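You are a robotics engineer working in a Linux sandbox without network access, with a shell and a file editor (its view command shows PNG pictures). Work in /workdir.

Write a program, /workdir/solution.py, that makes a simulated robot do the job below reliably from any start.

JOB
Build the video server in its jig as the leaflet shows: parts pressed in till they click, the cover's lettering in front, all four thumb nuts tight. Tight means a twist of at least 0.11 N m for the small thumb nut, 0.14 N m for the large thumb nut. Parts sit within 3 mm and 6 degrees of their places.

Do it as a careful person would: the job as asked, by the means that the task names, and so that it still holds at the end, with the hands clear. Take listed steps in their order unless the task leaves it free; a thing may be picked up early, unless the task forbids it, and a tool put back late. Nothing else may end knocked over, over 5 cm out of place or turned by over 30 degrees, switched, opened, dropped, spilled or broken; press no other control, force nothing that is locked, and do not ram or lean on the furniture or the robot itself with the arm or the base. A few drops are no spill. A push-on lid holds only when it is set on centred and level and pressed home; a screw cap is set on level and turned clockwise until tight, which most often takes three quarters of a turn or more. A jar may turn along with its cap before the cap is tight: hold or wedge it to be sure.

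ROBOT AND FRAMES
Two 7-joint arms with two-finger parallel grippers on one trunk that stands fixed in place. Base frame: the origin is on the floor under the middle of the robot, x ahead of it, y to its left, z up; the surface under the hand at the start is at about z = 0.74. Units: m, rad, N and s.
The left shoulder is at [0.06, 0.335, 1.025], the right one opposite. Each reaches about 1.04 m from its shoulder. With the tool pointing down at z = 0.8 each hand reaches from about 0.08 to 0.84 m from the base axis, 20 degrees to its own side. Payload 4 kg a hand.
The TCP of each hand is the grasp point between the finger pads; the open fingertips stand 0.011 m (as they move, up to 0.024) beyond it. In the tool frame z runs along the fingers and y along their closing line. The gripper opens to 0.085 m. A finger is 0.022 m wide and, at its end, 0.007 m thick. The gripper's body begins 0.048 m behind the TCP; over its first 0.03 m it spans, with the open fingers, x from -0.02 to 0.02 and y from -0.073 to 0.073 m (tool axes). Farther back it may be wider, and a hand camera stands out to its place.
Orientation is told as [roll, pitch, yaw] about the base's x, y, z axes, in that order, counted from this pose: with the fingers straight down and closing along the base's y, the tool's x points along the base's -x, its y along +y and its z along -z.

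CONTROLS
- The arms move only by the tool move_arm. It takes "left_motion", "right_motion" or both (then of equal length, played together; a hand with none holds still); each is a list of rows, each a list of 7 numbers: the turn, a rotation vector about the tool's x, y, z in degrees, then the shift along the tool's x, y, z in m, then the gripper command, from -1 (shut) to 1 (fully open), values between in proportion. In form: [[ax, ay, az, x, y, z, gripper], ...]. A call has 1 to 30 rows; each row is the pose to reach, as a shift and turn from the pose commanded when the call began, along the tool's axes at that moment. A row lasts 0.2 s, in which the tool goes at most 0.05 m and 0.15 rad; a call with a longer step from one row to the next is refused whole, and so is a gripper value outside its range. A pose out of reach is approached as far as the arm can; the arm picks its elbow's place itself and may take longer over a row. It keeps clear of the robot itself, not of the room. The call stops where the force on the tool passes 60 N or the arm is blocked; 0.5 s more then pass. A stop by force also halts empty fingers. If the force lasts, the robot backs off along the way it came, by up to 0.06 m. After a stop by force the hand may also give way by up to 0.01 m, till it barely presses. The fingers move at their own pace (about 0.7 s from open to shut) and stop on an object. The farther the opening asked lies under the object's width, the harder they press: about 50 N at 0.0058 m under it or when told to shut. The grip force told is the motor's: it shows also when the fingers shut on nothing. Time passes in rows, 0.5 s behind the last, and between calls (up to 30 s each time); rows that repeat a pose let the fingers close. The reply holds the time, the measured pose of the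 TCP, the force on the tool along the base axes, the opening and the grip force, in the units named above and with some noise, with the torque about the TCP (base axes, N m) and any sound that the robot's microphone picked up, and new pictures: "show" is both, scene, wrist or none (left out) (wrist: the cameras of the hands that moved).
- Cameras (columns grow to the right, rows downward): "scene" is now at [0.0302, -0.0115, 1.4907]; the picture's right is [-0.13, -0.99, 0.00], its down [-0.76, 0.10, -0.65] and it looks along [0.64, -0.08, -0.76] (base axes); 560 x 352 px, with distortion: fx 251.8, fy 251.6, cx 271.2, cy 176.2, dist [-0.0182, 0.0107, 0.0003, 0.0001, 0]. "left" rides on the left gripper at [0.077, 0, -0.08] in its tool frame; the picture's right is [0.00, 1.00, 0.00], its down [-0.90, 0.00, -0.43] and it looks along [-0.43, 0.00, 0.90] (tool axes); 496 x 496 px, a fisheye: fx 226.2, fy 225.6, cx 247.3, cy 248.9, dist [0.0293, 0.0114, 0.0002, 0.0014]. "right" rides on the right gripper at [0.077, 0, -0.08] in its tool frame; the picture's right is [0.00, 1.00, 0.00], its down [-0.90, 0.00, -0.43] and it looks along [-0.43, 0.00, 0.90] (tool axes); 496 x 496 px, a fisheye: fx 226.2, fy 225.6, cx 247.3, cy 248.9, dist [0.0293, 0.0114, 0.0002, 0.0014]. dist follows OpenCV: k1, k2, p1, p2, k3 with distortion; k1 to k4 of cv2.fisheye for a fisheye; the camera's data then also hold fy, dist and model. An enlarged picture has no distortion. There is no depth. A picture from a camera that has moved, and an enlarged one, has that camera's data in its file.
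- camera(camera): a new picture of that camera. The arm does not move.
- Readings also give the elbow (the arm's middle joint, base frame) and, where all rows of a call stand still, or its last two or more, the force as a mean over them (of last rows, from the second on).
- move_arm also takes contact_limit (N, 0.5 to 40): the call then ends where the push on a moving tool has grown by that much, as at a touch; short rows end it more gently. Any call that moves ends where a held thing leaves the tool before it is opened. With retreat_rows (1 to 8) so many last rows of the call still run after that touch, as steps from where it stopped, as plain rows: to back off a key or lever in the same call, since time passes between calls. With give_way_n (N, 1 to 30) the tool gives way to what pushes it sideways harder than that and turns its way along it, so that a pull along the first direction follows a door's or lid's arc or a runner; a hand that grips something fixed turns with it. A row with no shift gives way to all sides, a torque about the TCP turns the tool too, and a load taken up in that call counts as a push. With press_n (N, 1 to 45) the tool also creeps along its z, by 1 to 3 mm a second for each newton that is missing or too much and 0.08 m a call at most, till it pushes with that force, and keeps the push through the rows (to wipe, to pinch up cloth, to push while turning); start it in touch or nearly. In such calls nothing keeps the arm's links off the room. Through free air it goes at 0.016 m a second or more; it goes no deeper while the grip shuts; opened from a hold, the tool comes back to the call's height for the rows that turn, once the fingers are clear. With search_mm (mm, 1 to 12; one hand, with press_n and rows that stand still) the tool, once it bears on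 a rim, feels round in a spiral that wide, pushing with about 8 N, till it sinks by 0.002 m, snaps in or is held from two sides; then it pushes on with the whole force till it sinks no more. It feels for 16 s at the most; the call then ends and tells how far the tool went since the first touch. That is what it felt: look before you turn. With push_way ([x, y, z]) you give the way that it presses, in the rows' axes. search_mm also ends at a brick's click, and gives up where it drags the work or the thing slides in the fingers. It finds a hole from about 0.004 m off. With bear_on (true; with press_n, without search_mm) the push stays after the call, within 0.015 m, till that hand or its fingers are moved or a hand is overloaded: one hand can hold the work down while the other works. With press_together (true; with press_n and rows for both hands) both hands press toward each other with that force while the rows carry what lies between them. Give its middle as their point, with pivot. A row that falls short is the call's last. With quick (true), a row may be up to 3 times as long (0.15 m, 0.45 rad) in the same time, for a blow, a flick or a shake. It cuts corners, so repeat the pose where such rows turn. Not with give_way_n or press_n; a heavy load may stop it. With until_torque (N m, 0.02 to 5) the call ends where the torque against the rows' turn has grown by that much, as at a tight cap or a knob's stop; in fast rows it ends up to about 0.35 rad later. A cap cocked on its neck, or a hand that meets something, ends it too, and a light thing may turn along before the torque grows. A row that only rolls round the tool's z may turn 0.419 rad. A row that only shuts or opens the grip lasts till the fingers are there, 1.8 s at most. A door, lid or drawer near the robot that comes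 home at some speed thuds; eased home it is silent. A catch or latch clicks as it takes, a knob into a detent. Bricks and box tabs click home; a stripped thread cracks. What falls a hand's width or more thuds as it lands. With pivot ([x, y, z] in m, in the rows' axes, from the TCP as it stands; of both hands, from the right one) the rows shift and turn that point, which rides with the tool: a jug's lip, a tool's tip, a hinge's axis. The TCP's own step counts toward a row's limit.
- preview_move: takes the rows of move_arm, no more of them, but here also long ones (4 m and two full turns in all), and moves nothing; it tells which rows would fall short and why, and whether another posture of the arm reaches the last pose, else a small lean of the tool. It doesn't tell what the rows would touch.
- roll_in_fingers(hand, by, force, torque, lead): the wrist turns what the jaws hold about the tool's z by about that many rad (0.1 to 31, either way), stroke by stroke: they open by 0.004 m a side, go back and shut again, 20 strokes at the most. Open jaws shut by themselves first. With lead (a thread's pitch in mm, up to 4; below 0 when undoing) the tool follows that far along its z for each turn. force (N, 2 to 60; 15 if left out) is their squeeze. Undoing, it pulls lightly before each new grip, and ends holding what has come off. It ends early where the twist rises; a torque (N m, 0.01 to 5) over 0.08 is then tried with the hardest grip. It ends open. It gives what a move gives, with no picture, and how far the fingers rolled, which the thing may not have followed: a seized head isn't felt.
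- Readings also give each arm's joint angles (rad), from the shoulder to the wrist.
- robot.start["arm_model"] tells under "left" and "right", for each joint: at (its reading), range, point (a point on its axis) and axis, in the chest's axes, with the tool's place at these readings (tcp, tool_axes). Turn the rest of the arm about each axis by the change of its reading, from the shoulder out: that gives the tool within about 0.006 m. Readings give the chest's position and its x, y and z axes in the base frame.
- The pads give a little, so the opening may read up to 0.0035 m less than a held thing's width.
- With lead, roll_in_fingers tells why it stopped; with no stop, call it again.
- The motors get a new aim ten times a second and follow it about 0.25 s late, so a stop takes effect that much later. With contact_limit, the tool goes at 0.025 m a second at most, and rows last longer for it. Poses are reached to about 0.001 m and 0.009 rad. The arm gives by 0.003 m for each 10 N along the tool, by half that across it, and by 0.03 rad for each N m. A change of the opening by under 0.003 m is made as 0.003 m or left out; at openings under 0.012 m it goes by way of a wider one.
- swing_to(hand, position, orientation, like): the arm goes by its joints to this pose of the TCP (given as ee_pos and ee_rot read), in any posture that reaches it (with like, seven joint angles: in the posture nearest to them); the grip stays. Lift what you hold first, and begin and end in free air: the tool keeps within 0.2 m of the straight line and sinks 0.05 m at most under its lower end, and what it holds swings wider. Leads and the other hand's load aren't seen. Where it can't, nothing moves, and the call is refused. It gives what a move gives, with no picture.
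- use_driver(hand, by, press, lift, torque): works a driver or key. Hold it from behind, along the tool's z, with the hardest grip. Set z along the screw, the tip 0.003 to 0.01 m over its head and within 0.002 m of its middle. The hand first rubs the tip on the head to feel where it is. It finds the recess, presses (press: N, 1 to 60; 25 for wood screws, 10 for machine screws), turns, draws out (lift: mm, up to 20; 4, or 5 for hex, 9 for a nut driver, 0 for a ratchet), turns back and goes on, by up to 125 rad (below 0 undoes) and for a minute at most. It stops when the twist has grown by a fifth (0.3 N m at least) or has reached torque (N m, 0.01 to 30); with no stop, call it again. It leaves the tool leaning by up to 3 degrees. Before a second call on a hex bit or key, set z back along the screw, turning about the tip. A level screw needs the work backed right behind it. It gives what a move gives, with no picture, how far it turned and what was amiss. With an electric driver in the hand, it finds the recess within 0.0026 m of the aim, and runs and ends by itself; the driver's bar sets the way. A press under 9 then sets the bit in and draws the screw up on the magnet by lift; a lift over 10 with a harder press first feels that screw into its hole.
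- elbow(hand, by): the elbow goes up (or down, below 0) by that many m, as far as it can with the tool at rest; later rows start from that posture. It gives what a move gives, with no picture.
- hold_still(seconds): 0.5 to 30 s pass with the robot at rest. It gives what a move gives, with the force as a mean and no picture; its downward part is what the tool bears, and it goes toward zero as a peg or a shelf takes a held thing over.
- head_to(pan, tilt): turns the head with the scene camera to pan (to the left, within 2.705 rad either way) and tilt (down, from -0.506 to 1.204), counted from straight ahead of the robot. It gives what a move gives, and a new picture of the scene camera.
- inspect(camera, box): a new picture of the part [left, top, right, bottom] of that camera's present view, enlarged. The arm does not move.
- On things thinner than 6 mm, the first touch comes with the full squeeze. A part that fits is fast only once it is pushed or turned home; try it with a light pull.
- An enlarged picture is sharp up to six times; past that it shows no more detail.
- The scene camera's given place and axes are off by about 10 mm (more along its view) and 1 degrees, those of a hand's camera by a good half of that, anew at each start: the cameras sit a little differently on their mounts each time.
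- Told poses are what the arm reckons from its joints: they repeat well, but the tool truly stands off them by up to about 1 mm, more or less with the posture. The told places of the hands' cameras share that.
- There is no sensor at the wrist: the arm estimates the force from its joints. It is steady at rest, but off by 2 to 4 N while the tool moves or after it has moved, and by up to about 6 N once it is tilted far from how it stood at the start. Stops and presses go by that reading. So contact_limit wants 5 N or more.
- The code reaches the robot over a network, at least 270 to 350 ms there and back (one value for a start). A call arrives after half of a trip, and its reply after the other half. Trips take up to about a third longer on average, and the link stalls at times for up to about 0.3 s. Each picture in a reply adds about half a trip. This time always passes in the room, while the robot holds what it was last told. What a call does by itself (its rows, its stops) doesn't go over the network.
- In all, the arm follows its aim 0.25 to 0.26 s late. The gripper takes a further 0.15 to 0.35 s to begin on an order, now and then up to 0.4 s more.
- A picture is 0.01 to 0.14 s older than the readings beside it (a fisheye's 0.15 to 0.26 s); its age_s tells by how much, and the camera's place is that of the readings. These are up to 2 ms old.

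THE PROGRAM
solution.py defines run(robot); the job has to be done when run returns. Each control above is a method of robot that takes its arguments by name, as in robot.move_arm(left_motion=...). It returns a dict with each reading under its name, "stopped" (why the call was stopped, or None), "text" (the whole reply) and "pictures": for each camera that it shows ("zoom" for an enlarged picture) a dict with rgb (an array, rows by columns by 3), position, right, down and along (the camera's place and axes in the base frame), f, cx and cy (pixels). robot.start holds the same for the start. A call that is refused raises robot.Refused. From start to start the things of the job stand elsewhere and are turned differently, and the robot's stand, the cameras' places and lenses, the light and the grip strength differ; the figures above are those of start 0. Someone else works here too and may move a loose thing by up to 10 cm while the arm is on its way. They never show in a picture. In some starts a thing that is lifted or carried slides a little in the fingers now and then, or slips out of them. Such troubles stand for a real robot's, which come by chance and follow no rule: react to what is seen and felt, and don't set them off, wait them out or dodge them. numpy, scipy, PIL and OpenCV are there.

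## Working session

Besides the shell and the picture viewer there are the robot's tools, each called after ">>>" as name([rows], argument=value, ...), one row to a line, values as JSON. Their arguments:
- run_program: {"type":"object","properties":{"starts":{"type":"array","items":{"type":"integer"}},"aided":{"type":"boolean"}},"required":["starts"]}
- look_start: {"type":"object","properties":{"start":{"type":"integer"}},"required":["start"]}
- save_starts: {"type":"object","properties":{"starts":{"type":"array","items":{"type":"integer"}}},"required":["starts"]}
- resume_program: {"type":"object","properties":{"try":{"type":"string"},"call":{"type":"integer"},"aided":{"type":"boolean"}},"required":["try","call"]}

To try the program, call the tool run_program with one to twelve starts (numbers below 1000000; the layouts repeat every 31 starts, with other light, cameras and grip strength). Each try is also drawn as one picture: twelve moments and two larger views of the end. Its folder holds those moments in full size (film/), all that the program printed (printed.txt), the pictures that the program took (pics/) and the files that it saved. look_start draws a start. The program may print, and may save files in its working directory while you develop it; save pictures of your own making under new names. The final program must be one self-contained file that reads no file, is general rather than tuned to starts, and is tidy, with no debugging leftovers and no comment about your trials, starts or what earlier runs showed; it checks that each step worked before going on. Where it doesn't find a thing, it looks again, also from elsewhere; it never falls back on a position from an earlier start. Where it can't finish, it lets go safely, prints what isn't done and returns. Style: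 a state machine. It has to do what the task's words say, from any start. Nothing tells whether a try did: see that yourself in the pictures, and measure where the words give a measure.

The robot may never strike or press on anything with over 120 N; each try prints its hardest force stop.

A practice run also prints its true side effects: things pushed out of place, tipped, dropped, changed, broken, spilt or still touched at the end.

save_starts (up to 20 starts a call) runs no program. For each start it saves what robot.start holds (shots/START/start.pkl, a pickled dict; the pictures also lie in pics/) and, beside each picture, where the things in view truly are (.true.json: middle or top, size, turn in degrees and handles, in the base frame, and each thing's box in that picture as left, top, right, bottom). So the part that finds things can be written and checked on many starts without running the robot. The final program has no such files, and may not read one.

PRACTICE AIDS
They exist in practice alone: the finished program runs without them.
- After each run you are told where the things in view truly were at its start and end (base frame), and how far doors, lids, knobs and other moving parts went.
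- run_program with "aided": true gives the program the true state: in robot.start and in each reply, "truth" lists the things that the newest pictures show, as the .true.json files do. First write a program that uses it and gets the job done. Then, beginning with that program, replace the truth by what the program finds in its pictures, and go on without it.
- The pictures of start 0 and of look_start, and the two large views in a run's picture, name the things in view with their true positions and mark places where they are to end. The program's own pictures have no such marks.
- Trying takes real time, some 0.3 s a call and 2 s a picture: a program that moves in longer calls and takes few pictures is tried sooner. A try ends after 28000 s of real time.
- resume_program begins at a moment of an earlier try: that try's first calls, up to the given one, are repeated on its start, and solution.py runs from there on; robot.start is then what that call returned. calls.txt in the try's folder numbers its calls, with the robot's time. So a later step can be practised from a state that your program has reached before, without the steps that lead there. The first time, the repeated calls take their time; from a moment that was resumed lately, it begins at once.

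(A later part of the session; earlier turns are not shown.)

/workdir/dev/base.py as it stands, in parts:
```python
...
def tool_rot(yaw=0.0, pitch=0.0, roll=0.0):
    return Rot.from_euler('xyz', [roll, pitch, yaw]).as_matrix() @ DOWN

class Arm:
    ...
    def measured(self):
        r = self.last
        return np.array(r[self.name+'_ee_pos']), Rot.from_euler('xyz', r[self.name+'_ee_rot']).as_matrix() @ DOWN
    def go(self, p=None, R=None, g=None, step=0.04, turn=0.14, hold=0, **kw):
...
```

```bash
cd /workdir; ls runs/004_start1/pics; cat runs/004_start1/pics/*zoom.json
```

```text
000_left.json
000_left.png
000_right.json
000_right.png
000_scene.json
000_scene.png
003_right.json
003_right.png
003_scene.json
003_scene.png
004_zoom.json
004_zoom.png
005_zoom.json
005_zoom.png
{"position": [0.5891, -0.0496, 1.0108], "right": [-0.0, 1.0, 0.0034], "down": [0.4123, -0.0031, 0.9111], "along": [0.9111, 0.0015, -0.4123], "f": 235.5, "cx": 241.4, "cy": 348.0, "age_s": 0.185}{"position": [0.034, -0.0129, 1.4859], "right": [-0.1411, -0.99, 0.0], "down": [-0.7561, 0.1078, -0.6456], "along": [0.6391, -0.0911, -0.7637], "f": 999.9, "cx": 336.3, "cy": 477.6, "age_s": 0.047}
```

View /workdir/runs/004_start1/pics/003_right.png

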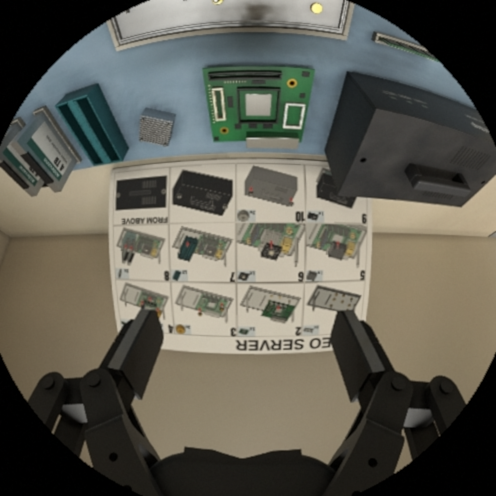

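```bash
cd /workdir; cat > dev/e1.py <<'E'
def run(robot):
    R=Arm(robot,'right'); L=Arm(robot,'left')
    L.go([0.45,0.35,1.05])
    R.go([0.6,-0.1,1.05])
    r=R.go([0.70,-0.05,1.0],tool_rot(0,-0.7),g=1)
    for cy in (195,252):
        for cx in (330,268,203,140):
            r=robot.inspect(camera='right',box=[cx-38,cy-38,cx+38,cy+38])
    r=R.go([0.70,-0.05,1.05],tool_rot(0,-0.7),g=1,show='wrist')
    for cy in (268,):
        for cx in (330,268,203,140):
            r=robot.inspect(camera='right',box=[cx-38,cy-38,cx+38,cy+38])
E
cat dev/base.py dev/e1.py > solution.py
```

```text
(no output)
```

>>> run_program(starts=[1])

```text
start 1: the program ran to its end; ended at 13 s after 16 calls; force stops 0; side effects: none; picture: runs/005_start1/film.png
truly, at the start (base frame, m): main board middle [0.73, -0.04, 0.766], turned -90.0 degrees; server cover middle [0.74, 0.165, 0.804], turned -90.0 degrees; small thumb nut middle [0.58, 0.08, 0.753], turned -90.0 degrees; small thumb nut middle [0.58, 0.13, 0.753], turned -90.0 degrees; heat sink middle [0.749, -0.166, 0.76], turned 157.0 degrees; memory module middle [0.635, 0.11, 0.763], turned -90.0 degrees; network card middle [0.693, 0.315, 0.749], turned 90.0 degrees; power block middle [0.584, 0.293, 0.758], turned 108.0 degrees; cooling fan middle [0.807, -0.438, 0.753], turned 86.0 degrees; disk cage middle [0.73, -0.25, 0.763], turned -90.0 degrees; small disk middle [0.735, -0.33, 0.783], turned -90.0 degrees; small disk middle [0.735, -0.39, 0.783], turned -90.0 degrees; large thumb nut middle [0.6, -0.225, 0.754], turned -90.0 degrees; large thumb nut middle [0.6, -0.275, 0.754], turned -90.0 degrees; server chassis middle [0.58, -0.07, 0.797], turned -90.0 degrees; server kit board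 middle [0.655, -0.07, 0.749], turned -90.0 degrees
truly, at the end (base frame, m): main board middle [0.73, -0.04, 0.766], turned -90.0 degrees; server cover middle [0.74, 0.165, 0.804], turned -90.0 degrees; small thumb nut middle [0.58, 0.08, 0.753], turned -90.0 degrees; small thumb nut middle [0.58, 0.13, 0.753], turned -90.0 degrees; heat sink middle [0.749, -0.166, 0.76], turned 157.0 degrees; memory module middle [0.635, 0.11, 0.763], turned -90.0 degrees; network card middle [0.693, 0.315, 0.749], turned 90.0 degrees; power block middle [0.584, 0.293, 0.758], turned 108.0 degrees; cooling fan middle [0.807, -0.438, 0.753], turned 86.0 degrees; disk cage middle [0.73, -0.25, 0.763], turned -90.0 degrees; small disk middle [0.735, -0.33, 0.783], turned -90.0 degrees; small disk middle [0.735, -0.39, 0.783], turned -90.0 degrees; large thumb nut middle [0.6, -0.225, 0.754], turned -90.0 degrees; large thumb nut middle [0.6, -0.275, 0.754], turned -90.0 degrees; server kit board middle [0.655, -0.07, 0.749], turned -90.0 degrees; server leaflet middle [0.92, -0.07, 0.873], turned -90.0 degrees
```

```bash
cd /workdir; cat > dev/mont.py <<'E'
import sys,cv2,numpy as np
# mont.py out cols [r] [sN] files
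out=sys.argv[1]; cols=int(sys.argv[2]); a=sys.argv[3:]
rot=False; size=None
if a[0]=='r': rot=True; a=a[1:]
if a[0][0]=='s' and a[0][1:].isdigit(): size=int(a[0][1:]); a=a[1:]
ims=[]
for f in a:
    im=cv2.imread(f)
    if rot: im=im[::-1,::-1].copy()
    if size: 
        k=size/max(im.shape[:2]); im=cv2.resize(im,None,fx=k,fy=k,interpolation=cv2.INTER_AREA if k<1 else cv2.INTER_CUBIC)
    cv2.putText(im,f.split('/')[-1][:-4],(3,12),0,0.4,(0,0,255),1)
    ims.append(im)
h=max(i.shape[0] for i in ims); w=max(i.shape[1] for i in ims)
rows=(len(ims)+cols-1)//cols
M=np.zeros((rows*h,cols*w,3),np.uint8)
for k,i in enumerate(ims): M[k//cols*h:k//cols*h+i.shape[0],k%cols*w:k%cols*w+i.shape[1]]=i
cv2.imwrite(out,M)
E
mkdir -p v; P=runs/005_start1/pics; python3 dev/mont.py v/a.png 2 r s640 $P/01[3-6]_zoom.png;  python3 dev/mont.py v/b.png 2 r s640 $P/00[89]_zoom.png $P/01[01]_zoom.png; python3 dev/mont.py v/c.png 2 r s640 $P/00[4-7]_zoom.png
```

```text
(no output)
```

View /workdir/v/a.png

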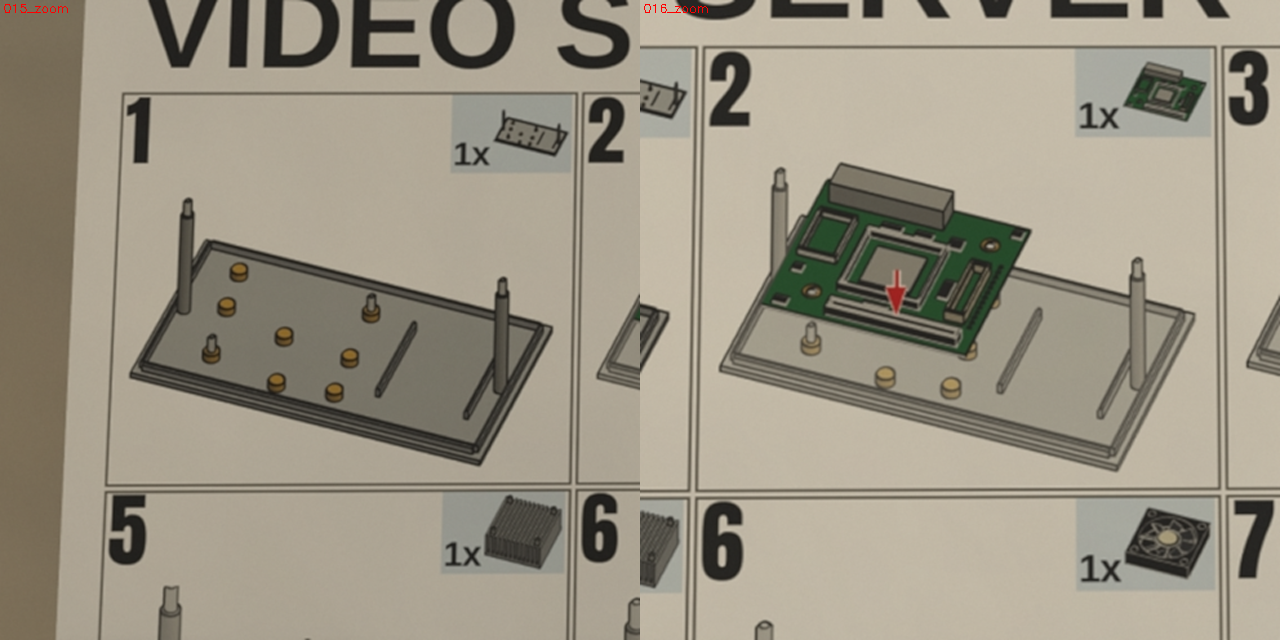

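View /workdir/v/b.png

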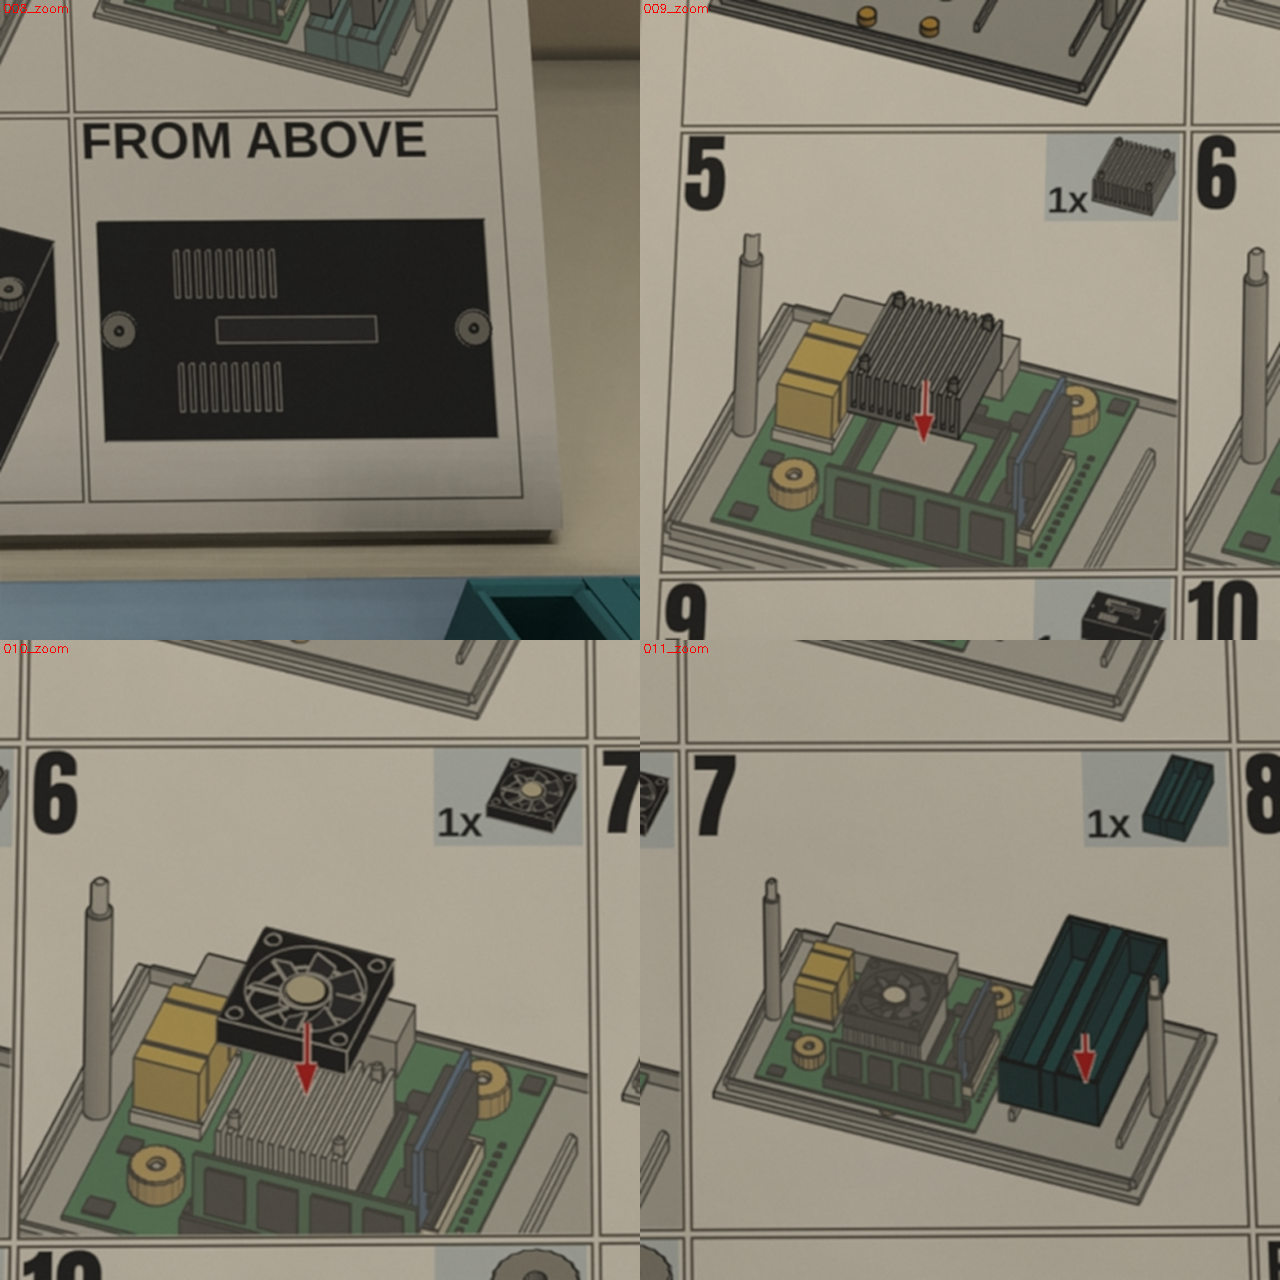

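View /workdir/v/c.png

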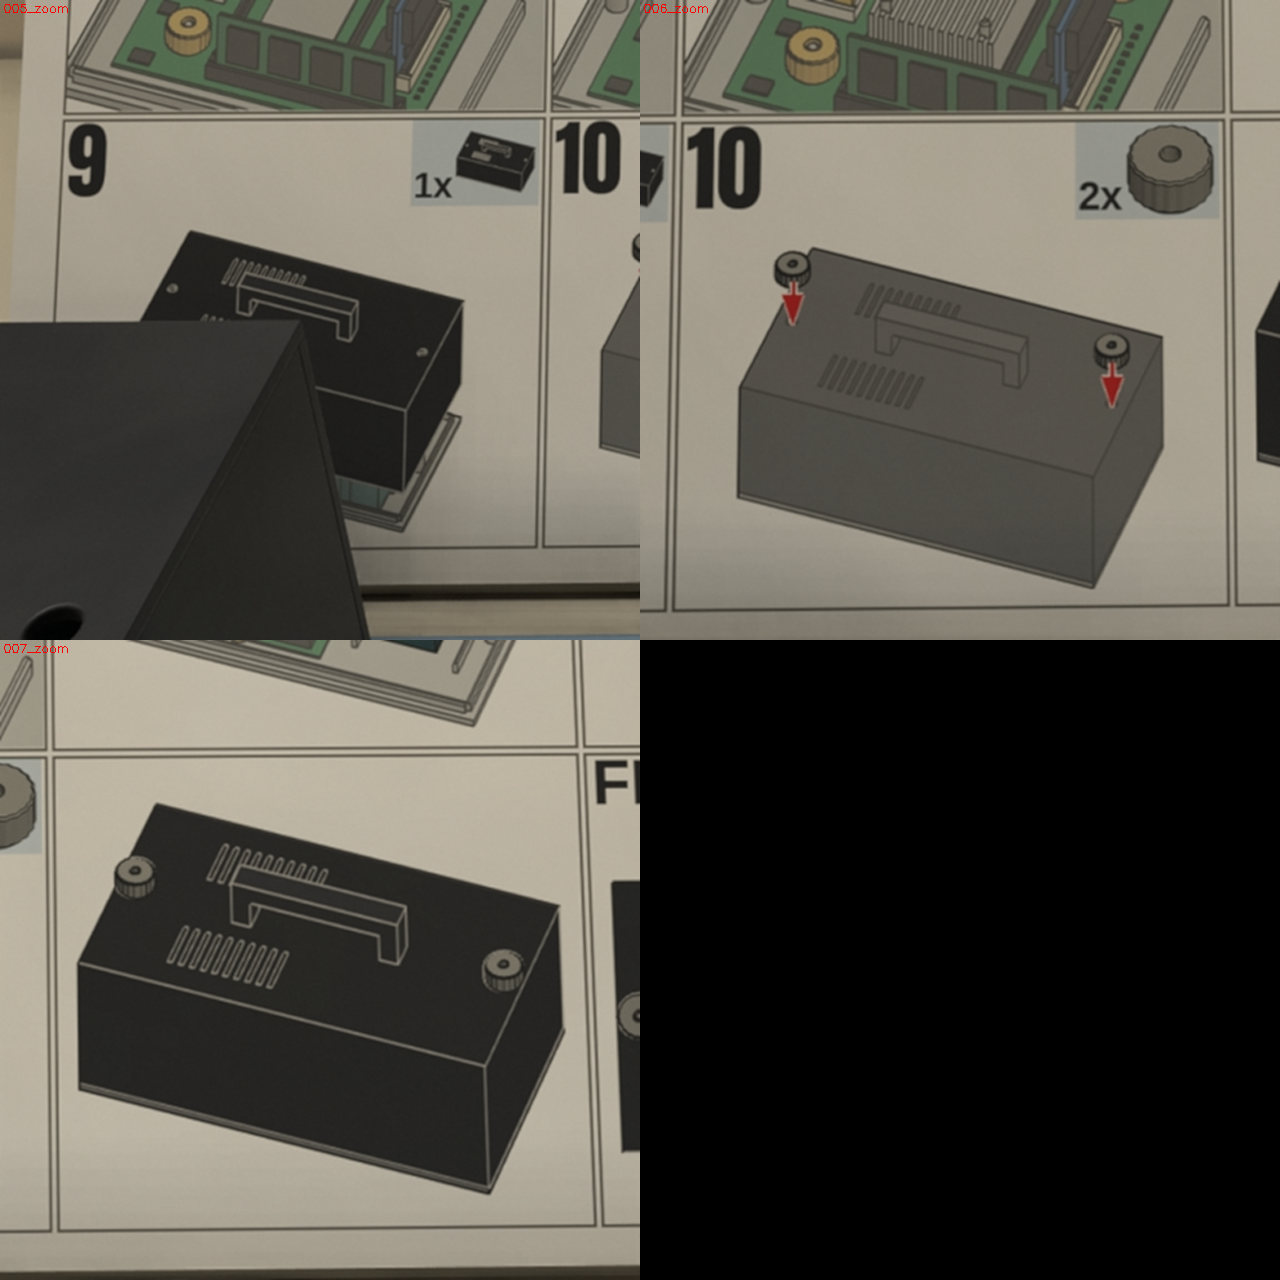

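```bash
cd /workdir; P=runs/005_start1/pics; ls $P | grep png; python3 dev/mont.py v/a.png 2 r s640 $P/01[2789]_zoom.png
```

```text
000_left.png
000_right.png
000_scene.png
005_zoom.png
006_zoom.png
007_zoom.png
008_zoom.png
009_zoom.png
010_zoom.png
011_zoom.png
012_zoom.png
013_right.png
015_zoom.png
016_zoom.png
017_zoom.png
018_zoom.png
```

View /workdir/v/a.png

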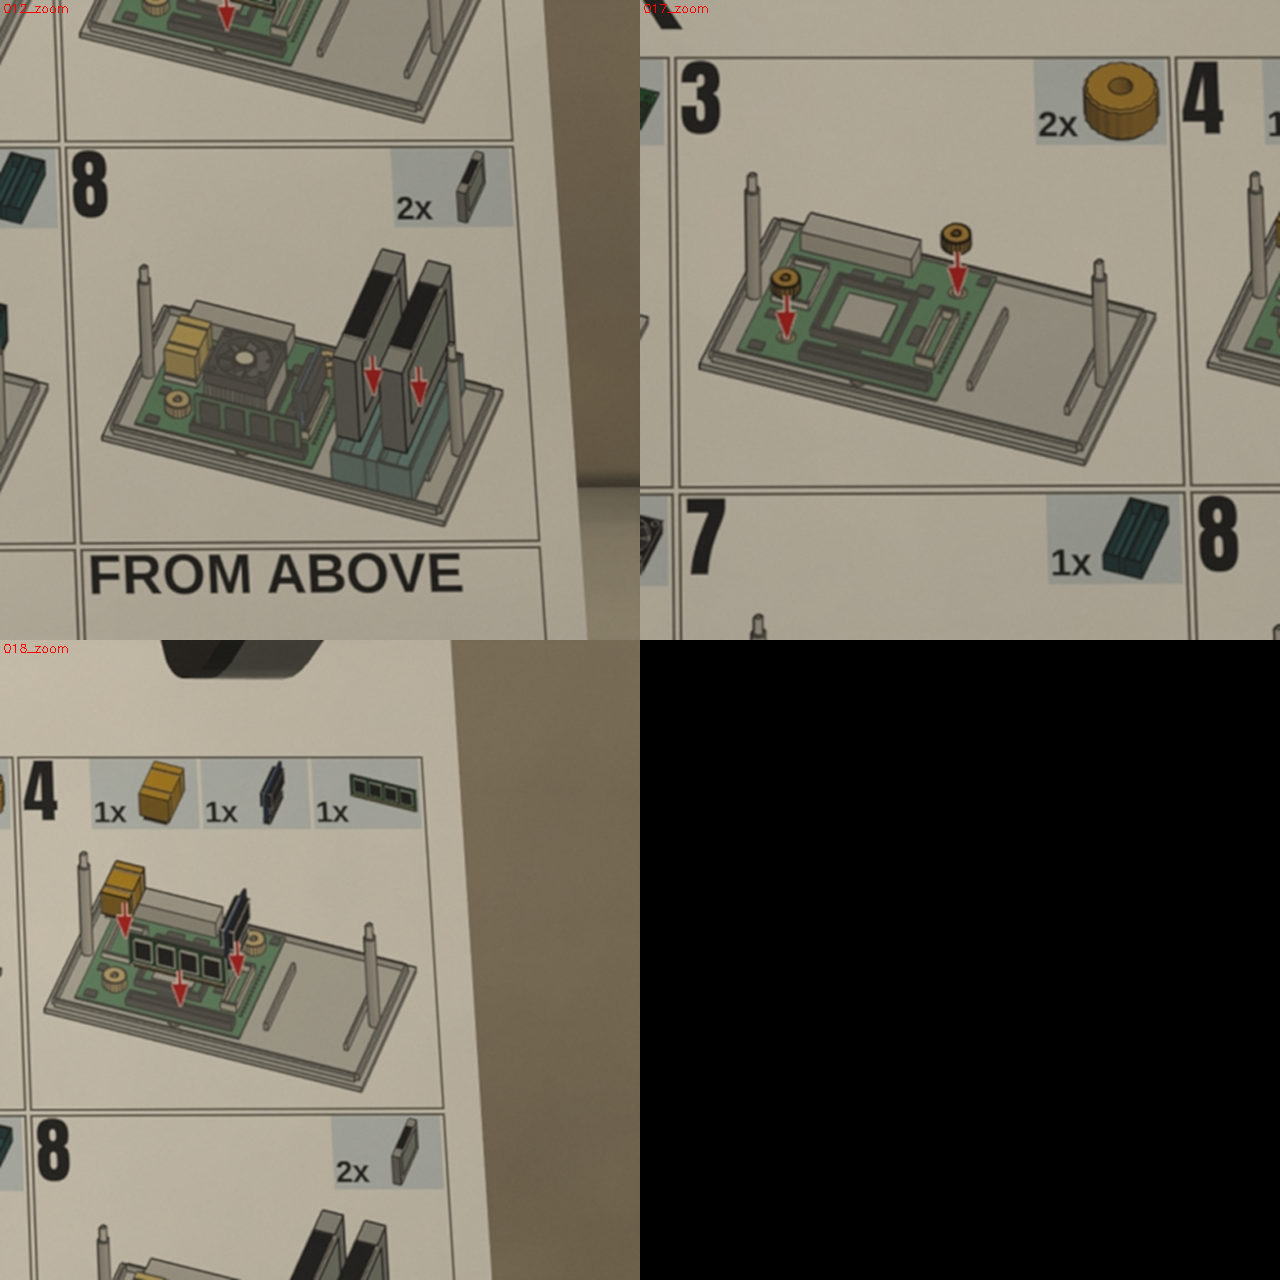

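```bash
cd /workdir; cat >> dev/base.py <<'E'

def project(pic, P):
    P = np.atleast_2d(P) - pic['position']
    x, y, z = P @ pic['right'], P @ pic['down'], P @ pic['along']
    if pic.get('model') == 'fisheye':
        r = np.hypot(x, y) + 1e-12
        t = np.arctan2(r, z); k = pic['dist']
        td = t*(1+k[0]*t**2+k[1]*t**4+k[2]*t**6+k[3]*t**8)
        return np.stack([pic['f']*td*x/r+pic['cx'], pic['fy']*td*y/r+pic['cy']], 1)
    return np.stack([pic['f']*x/z+pic['cx'], pic['f']*y/z+pic['cy']], 1)

def campic(arm):
    pic = dict(arm.robot.start['pictures'][arm.name])
    p, R = arm.measured()
    pic['position'] = p + R @ [0.077, 0, -0.08]
    pic['right'] = R @ [0, 1, 0]; pic['down'] = R @ [-0.902, 0, -0.4314]; pic['along'] = R @ [-0.4314, 0, 0.902]
    return pic

def zoom(arm, c, rad):
    pic = campic(arm)
    u, v = project(pic, np.array(c))[0]
    h = max(41, pic['f']*rad/np.linalg.norm(np.array(c)-pic['position']))
    return arm.robot.inspect(camera=arm.name, box=[int(u-h), int(v-h), int(u+h), int(v+h)])
E
cat > dev/e1.py <<'E'
import pickle
def run(robot):
    R=Arm(robot,'right'); L=Arm(robot,'left')
    T={}
    for t in robot.start['truth']['things'] if isinstance(robot.start['truth'],dict) else robot.start['truth']:
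        T.setdefault(t['name'],t)
    print(robot.start['truth'])
    out=[]
    def survey(A,name,c,rad,views,h):
        for yaw,pitch in views:
            Rt=tool_rot(yaw,pitch)
            A.go([A.p[0],A.p[1],max(A.p[2],0.9)])
            p=np.array(c)-Rt[:,2]*h
            A.go([p[0],p[1],max(p[2],0.9)],Rt)
            A.go(p,hold=2)
            r=zoom(A,c,rad)
            out.append((name,A.name,r['pictures']['zoom'],A.measured(),r.get('truth')))
            print(len(out),name,yaw,pitch,np.round(A.measured()[0]-p,4))
    L.go([0.45,0.35,1.05])
    V=[(0,0.44),(0,0),(1.3,0),(-1.3,0)]
    survey(R,'chassis',[0.58,-0.07,0.76],0.13,V,0.14)
    survey(R,'chassisL',[0.58,-0.02,0.76],0.07,V,0.14)
    survey(R,'chassisR',[0.58,-0.13,0.76],0.07,V,0.14)
    survey(R,'board',T['main board']['centre'],0.08,[(0,0.44),(0,0),(1.3,0),(-0.5,0)],0.11)
    survey(R,'sink',T['heat sink']['centre'],0.04,V,0.09)
    survey(R,'cage',T['disk cage']['centre'],0.07,V,0.11)
    survey(R,'disk',[0.735,-0.36,0.783],0.08,V,0.11)
    survey(R,'fan',T['cooling fan']['centre'],0.03,V,0.08)
    survey(R,'lnut',T['large thumb nut']['centre'],0.03,V[:2],0.06)
    R.go([0.5,-0.35,1.05],tool_rot())
    survey(L,'snut',[0.58,0.13,0.753],0.03,V[:2],0.06)
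    survey(L,'mem',T['memory module']['centre'],0.05,[(0,0),(0,-0.4),(1.3,0),(-1.3,0)],0.12)
    survey(L,'net',T['network card']['centre'],0.04,V,0.08)
    survey(L,'pow',T['power block']['centre'],0.03,V,0.12)
    survey(L,'cover',[0.74,0.165,0.83],0.14,V,0.14)
    pickle.dump(out,open('survey.pkl','wb'))
E
cat dev/base.py dev/e1.py > solution.py
```

```text
(no output)
```

>>> run_program(starts=[2], aided=true)

```text
start 2: the program ran to its end; ended at 314 s after 210 calls; force stops 0; side effects: none; picture: runs/006_start2/film.png
truly, at the start (base frame, m): main board middle [0.73, -0.04, 0.766], turned -90.0 degrees; server cover middle [0.74, 0.165, 0.804], turned -90.0 degrees; small thumb nut middle [0.582, 0.101, 0.753], turned -93.0 degrees; small thumb nut middle [0.58, 0.13, 0.753], turned -90.0 degrees; heat sink middle [0.715, -0.16, 0.76], turned -90.0 degrees; memory module middle [0.635, 0.11, 0.763], turned -90.0 degrees; network card middle [0.573, 0.171, 0.753], turned -67.0 degrees; power block middle [0.633, 0.231, 0.758], turned -145.0 degrees; cooling fan middle [0.613, -0.413, 0.753], turned 2.0 degrees; disk cage middle [0.73, -0.25, 0.763], turned -90.0 degrees; small disk middle [0.735, -0.33, 0.783], turned -90.0 degrees; small disk middle [0.735, -0.39, 0.783], turned -90.0 degrees; large thumb nut middle [0.614, -0.227, 0.754], turned -26.0 degrees; large thumb nut middle [0.619, -0.271, 0.754], turned -175.0 degrees; server chassis middle [0.58, -0.07, 0.797], turned -90.0 degrees; server kit board middle [0.655, -0.07, 0.749], turned -90.0 degrees
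truly, at the end (base frame, m): main board middle [0.73, -0.04, 0.766], turned -90.0 degrees; server cover middle [0.74, 0.165, 0.804], turned -90.0 degrees; small thumb nut middle [0.582, 0.101, 0.753], turned -93.0 degrees; small thumb nut middle [0.58, 0.13, 0.753], turned -90.0 degrees; heat sink middle [0.715, -0.16, 0.76], turned -90.0 degrees; memory module middle [0.635, 0.11, 0.763], turned -90.0 degrees; network card middle [0.573, 0.171, 0.753], turned -67.0 degrees; power block middle [0.633, 0.231, 0.758], turned -145.0 degrees; cooling fan middle [0.613, -0.413, 0.753], turned 2.0 degrees; disk cage middle [0.73, -0.25, 0.763], turned -90.0 degrees; small disk middle [0.735, -0.33, 0.783], turned -90.0 degrees; small disk middle [0.735, -0.39, 0.783], turned -90.0 degrees; large thumb nut middle [0.614, -0.227, 0.754], turned -26.0 degrees; large thumb nut middle [0.619, -0.271, 0.754], turned -175.0 degrees; server chassis middle [0.58, -0.07, 0.797], turned -90.0 degrees; server kit board middle [0.655, -0.07, 0.749], turned -90.0 degrees
71, 0.754], 'size': [0.018, 0.018, 0.012], 'yaw': -175.0, 'tilt': 0, 'foot_top_z': [0.748, 0.76]}, {'name': 'server chassis', 'centre': [0.58, -0.07, 0.797], 'size': [0.22, 0.12, 0.098], 'yaw': -90.0, 'tilt': 0, 'foot_top_z': [0.748, 0.846]}, {'name': 'server kit board', 'centre': [0.655, -0.07, 0.749], 'size': [0.74, 0.31, 0.018], 'yaw': -90.0, 'tilt': 0, 'foot_top_z': [0.74, 0.758]}]
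1 chassis 0 0.44 [-0.0226 -0.0268  0.0175]
2 chassis 0 0 [-0.0233 -0.0268  0.0135]
3 chassis 1.3 0 [-0.0245 -0.0269  0.0136]
4 chassis -1.3 0 [-0.0247 -0.027   0.0133]
5 chassisL 0 0.44 [-0.0249 -0.0341  0.0184]
6 chassisL 0 0 [-0.0249 -0.0254  0.0118]
7 chassisL 1.3 0 [-0.0248 -0.0248  0.0123]
8 chassisL -1.3 0 [-0.0248 -0.0254  0.0119]
9 chassisR 0 0.44 [-0.0405 -0.0329  0.0185]
10 chassisR 0 0 [-0.0407 -0.0243  0.0128]
11 chassisR 1.3 0 [-0.0411 -0.024   0.0125]
12 chassisR -1.3 0 [-0.0408 -0.0239  0.0128]
13 board 0 0.44 [-0.091  -0.0774  0.0265]
14 board 0 0 [-0.0844 -0.0517  0.0154]
15 board 1.3 0 [-0.0844 -0.0522  0.0156]
16 board -0.5 0 [-0.0846 -0.0523  0.0154]
17 sink 0 0.44 [-0.145  -0.0509  0.0247]
18 sink 0 0 [-0.1406 -0.0296  0.0165]
19 sink 1.3 0 [-0.1408 -0.0301  0.0163]
20 sink -1.3 0 [-0.1405 -0.0297  0.0164]
21 cage 0 0.44 [-0.2003 -0.0457  0.0324]
22 cage 0 0 [-0.1939 -0.0204  0.0215]
23 cage 1.3 0 [-0.194  -0.0205  0.0213]
24 cage -1.3 0 [-0.1941 -0.021   0.0209]
25 disk 0 0.44 [-0.2626 -0.0291  0.0359]
26 disk 0 0 [-0.2562 -0.0043  0.0245]
27 disk 1.3 0 [-0.2565 -0.0044  0.0251]
28 disk -1.3 0 [-0.2563 -0.0045  0.0247]
29 fan 0 0.44 [-0.257   0.0392  0.0083]
30 fan 0 0 [-2.531e-01  5.720e-02  2.000e-04]
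31 fan 1.3 0 [-0.2533  0.0569  0.0004]
32 fan -1.3 0 [-0.2534  0.0574  0.0004]
33 lnut 0 0.44 [-0.1553  0.0124  0.002 ]
34 lnut 0 0 [-0.152   0.0257 -0.0039]
35 snut 0 0.44 [-0.0004  0.     -0.0002]
36 snut 0 0 [ 0.0005 -0.0003  0.    ]
37 mem 0 0 [ 0.     -0.0003  0.0005]
38 mem 0 -0.4 [-0.0004 -0.0003 -0.0001]
39 mem 1.3 0 [ 0.0003 -0.0004 -0.0003]
40 mem -1.3 0 [0.0002 0.0005 0.0001]
41 net 0 0.44 [-0.0213 -0.0154 -0.0002]
42 net 0 0 [-0.0185 -0.0287  0.    ]
43 net 1.3 0 [-0.019  -0.0285 -0.0002]
44 net -1.3 0 [-0.0189 -0.0286 -0.0004]
45 pow 0 0.44 [-0.0498  0.0094 -0.0002]
46 pow 0 0 [-0.0458 -0.0102  0.0002]
47 pow 1.3 0 [-0.0458 -0.0103 -0.0005]
48 pow -1.3 0 [-0.0461 -0.0106 -0.0004]
49 cover 0 0.44 [-0.1194  0.0579 -0.0273]
50 cover 0 0 [-0.1184  0.0711 -0.0398]
51 cover 1.3 0 [-0.119   0.0704 -0.0395]
52 cover -1.3 0 [-0.1191  0.0708 -0.0396]
```

```bash
cd /workdir; P=runs/006_start2/pics; ls $P/*zoom.png > v/list; ls runs/006_start2; head -c 600 runs/006_start2/printed.txt; python3 dev/mont.py v/a.png 3 r s496 $(sed -n '1,2p;5,6p;9,10p' v/list);python3 dev/mont.py v/b.png 3 r s496 $(sed -n '13,14p;16p;35,38p;41,42p' v/list)
```

```text
calls.txt
film
film.png
pics
printed.txt
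solution.py
survey.pkl
[{'name': 'main board', 'centre': [0.73, -0.04, 0.766], 'size': [0.114, 0.1, 0.016], 'yaw': -90.0, 'tilt': 0, 'foot_top_z': [0.758, 0.774]}, {'name': 'server cover', 'centre': [0.74, 0.165, 0.804], 'size': [0.22, 0.12, 0.113], 'yaw': -90.0, 'tilt': 0, 'foot_top_z': [0.748, 0.861]}, {'name': 'small thumb nut', 'centre': [0.582, 0.101, 0.753], 'size': [0.015, 0.015, 0.011], 'yaw': -93.0, 'tilt': 0, 'foot_top_z': [0.748, 0.759]}, {'name': 'small thumb nut', 'centre': [0.58, 0.13, 0.753], 'size': [0.015, 0.015, 0.011], 'yaw': -90.0, 'tilt': 0, 'foot_top_z': [0.748, 0.759]}, {'name': 'heat sink', '
```

View /workdir/v/a.png

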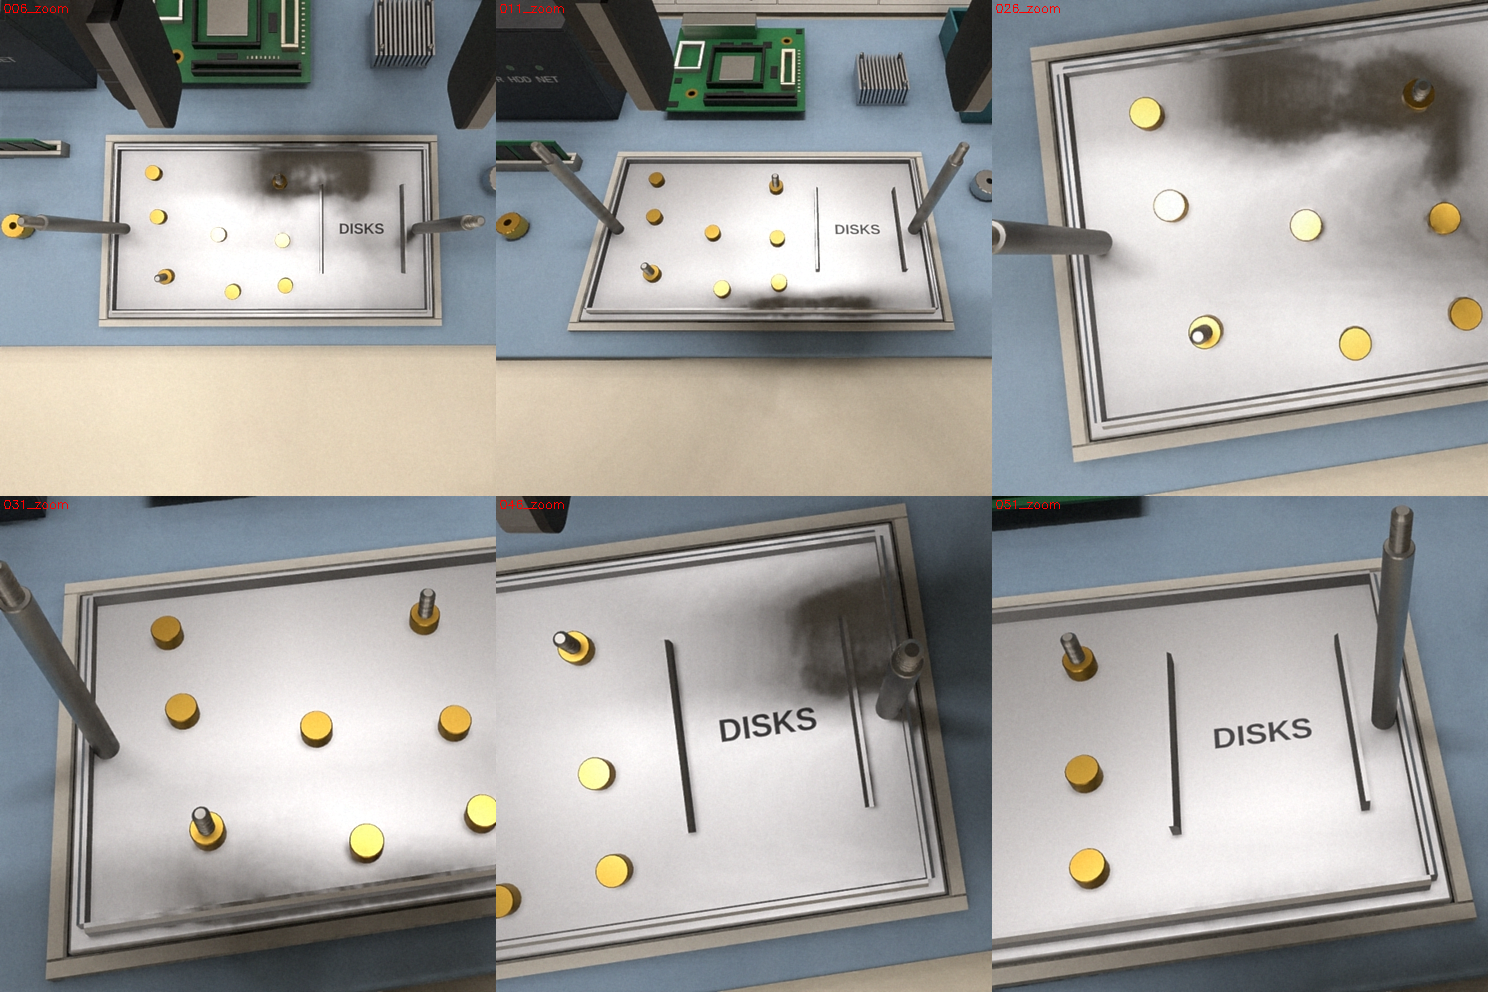

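View /workdir/v/b.png

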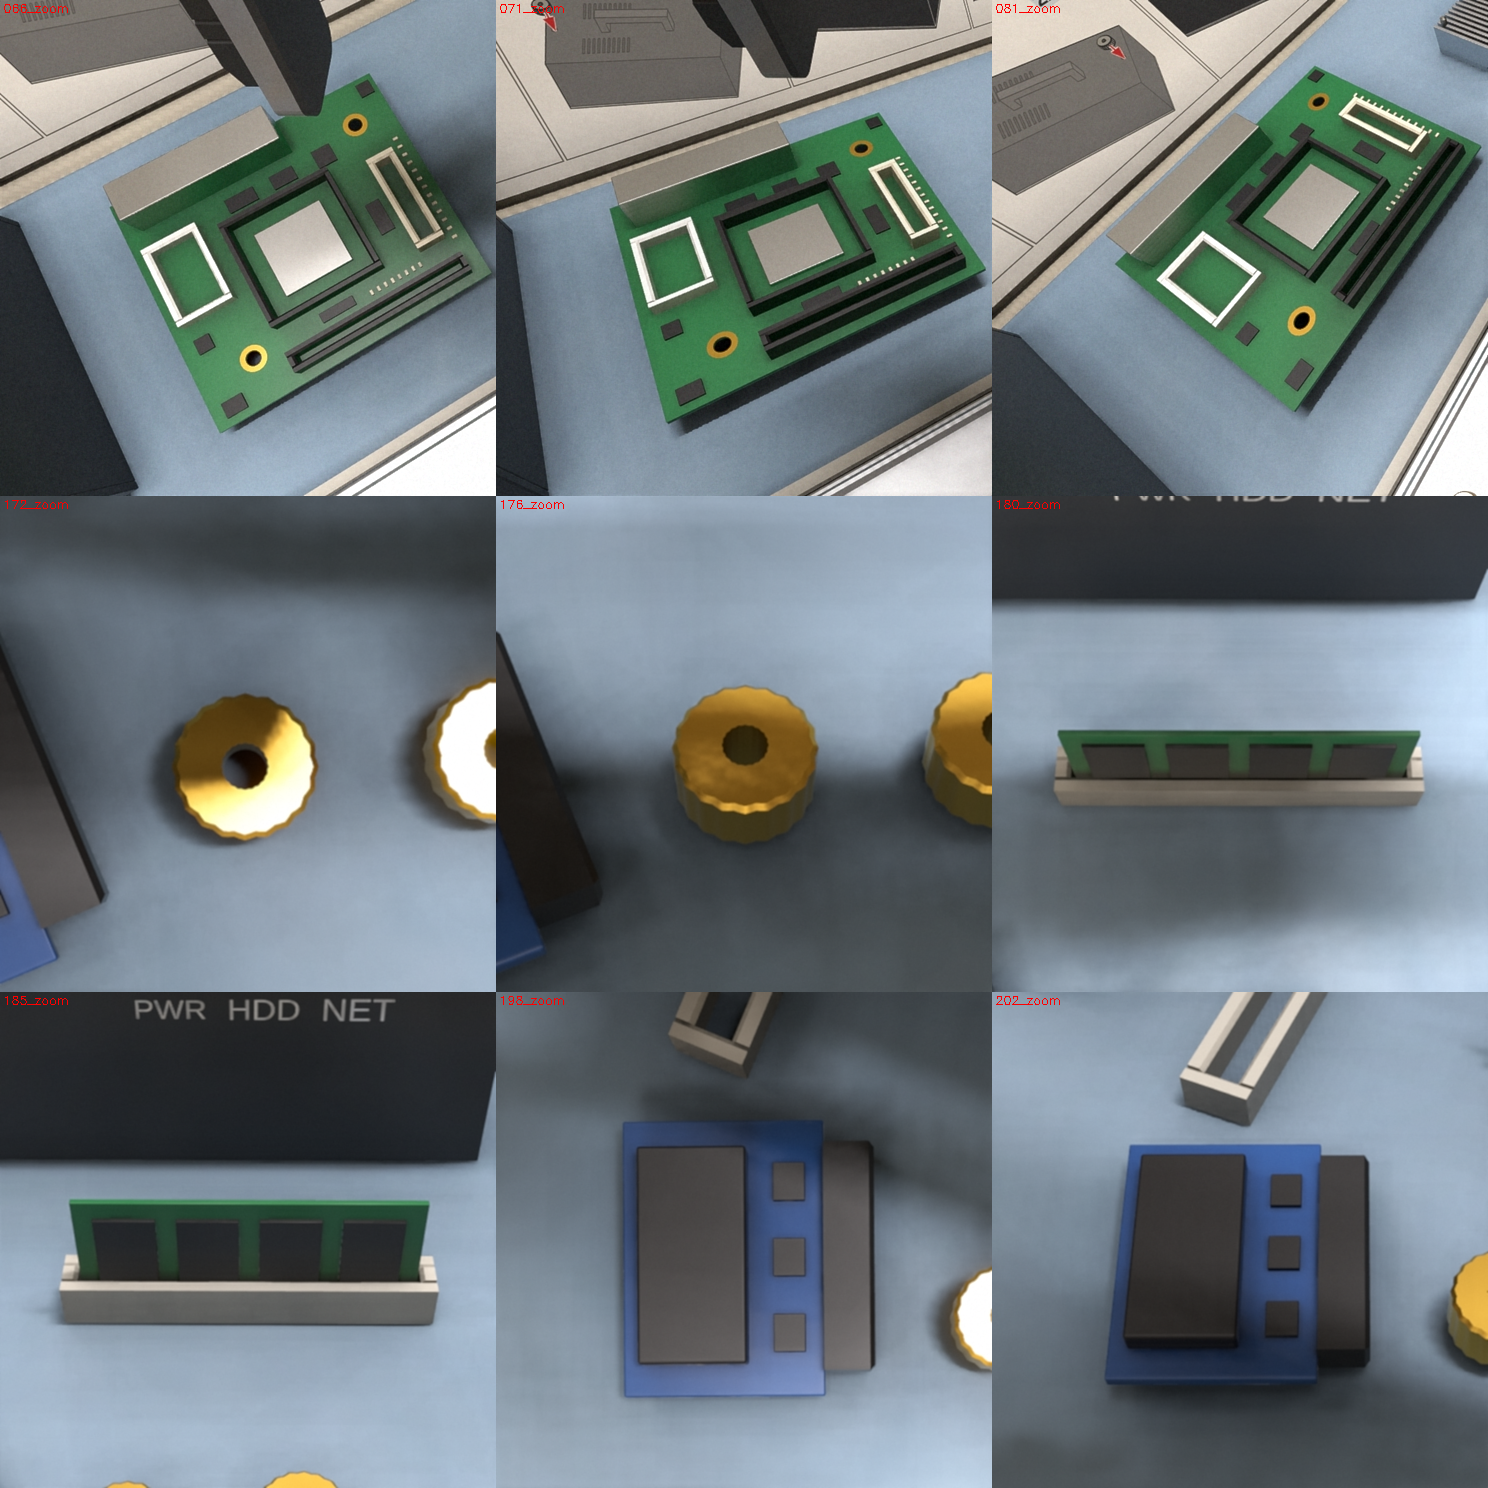

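```bash
cd /workdir; python3 dev/mont.py v/a.png 4 r s380 $(sed -n '17,20p;21,24p;25,28p;29,32p' v/list);python3 dev/mont.py v/b.png 4 r s380 $(sed -n '33,34p;43,52p' v/list)
```

```text
(no output)
```

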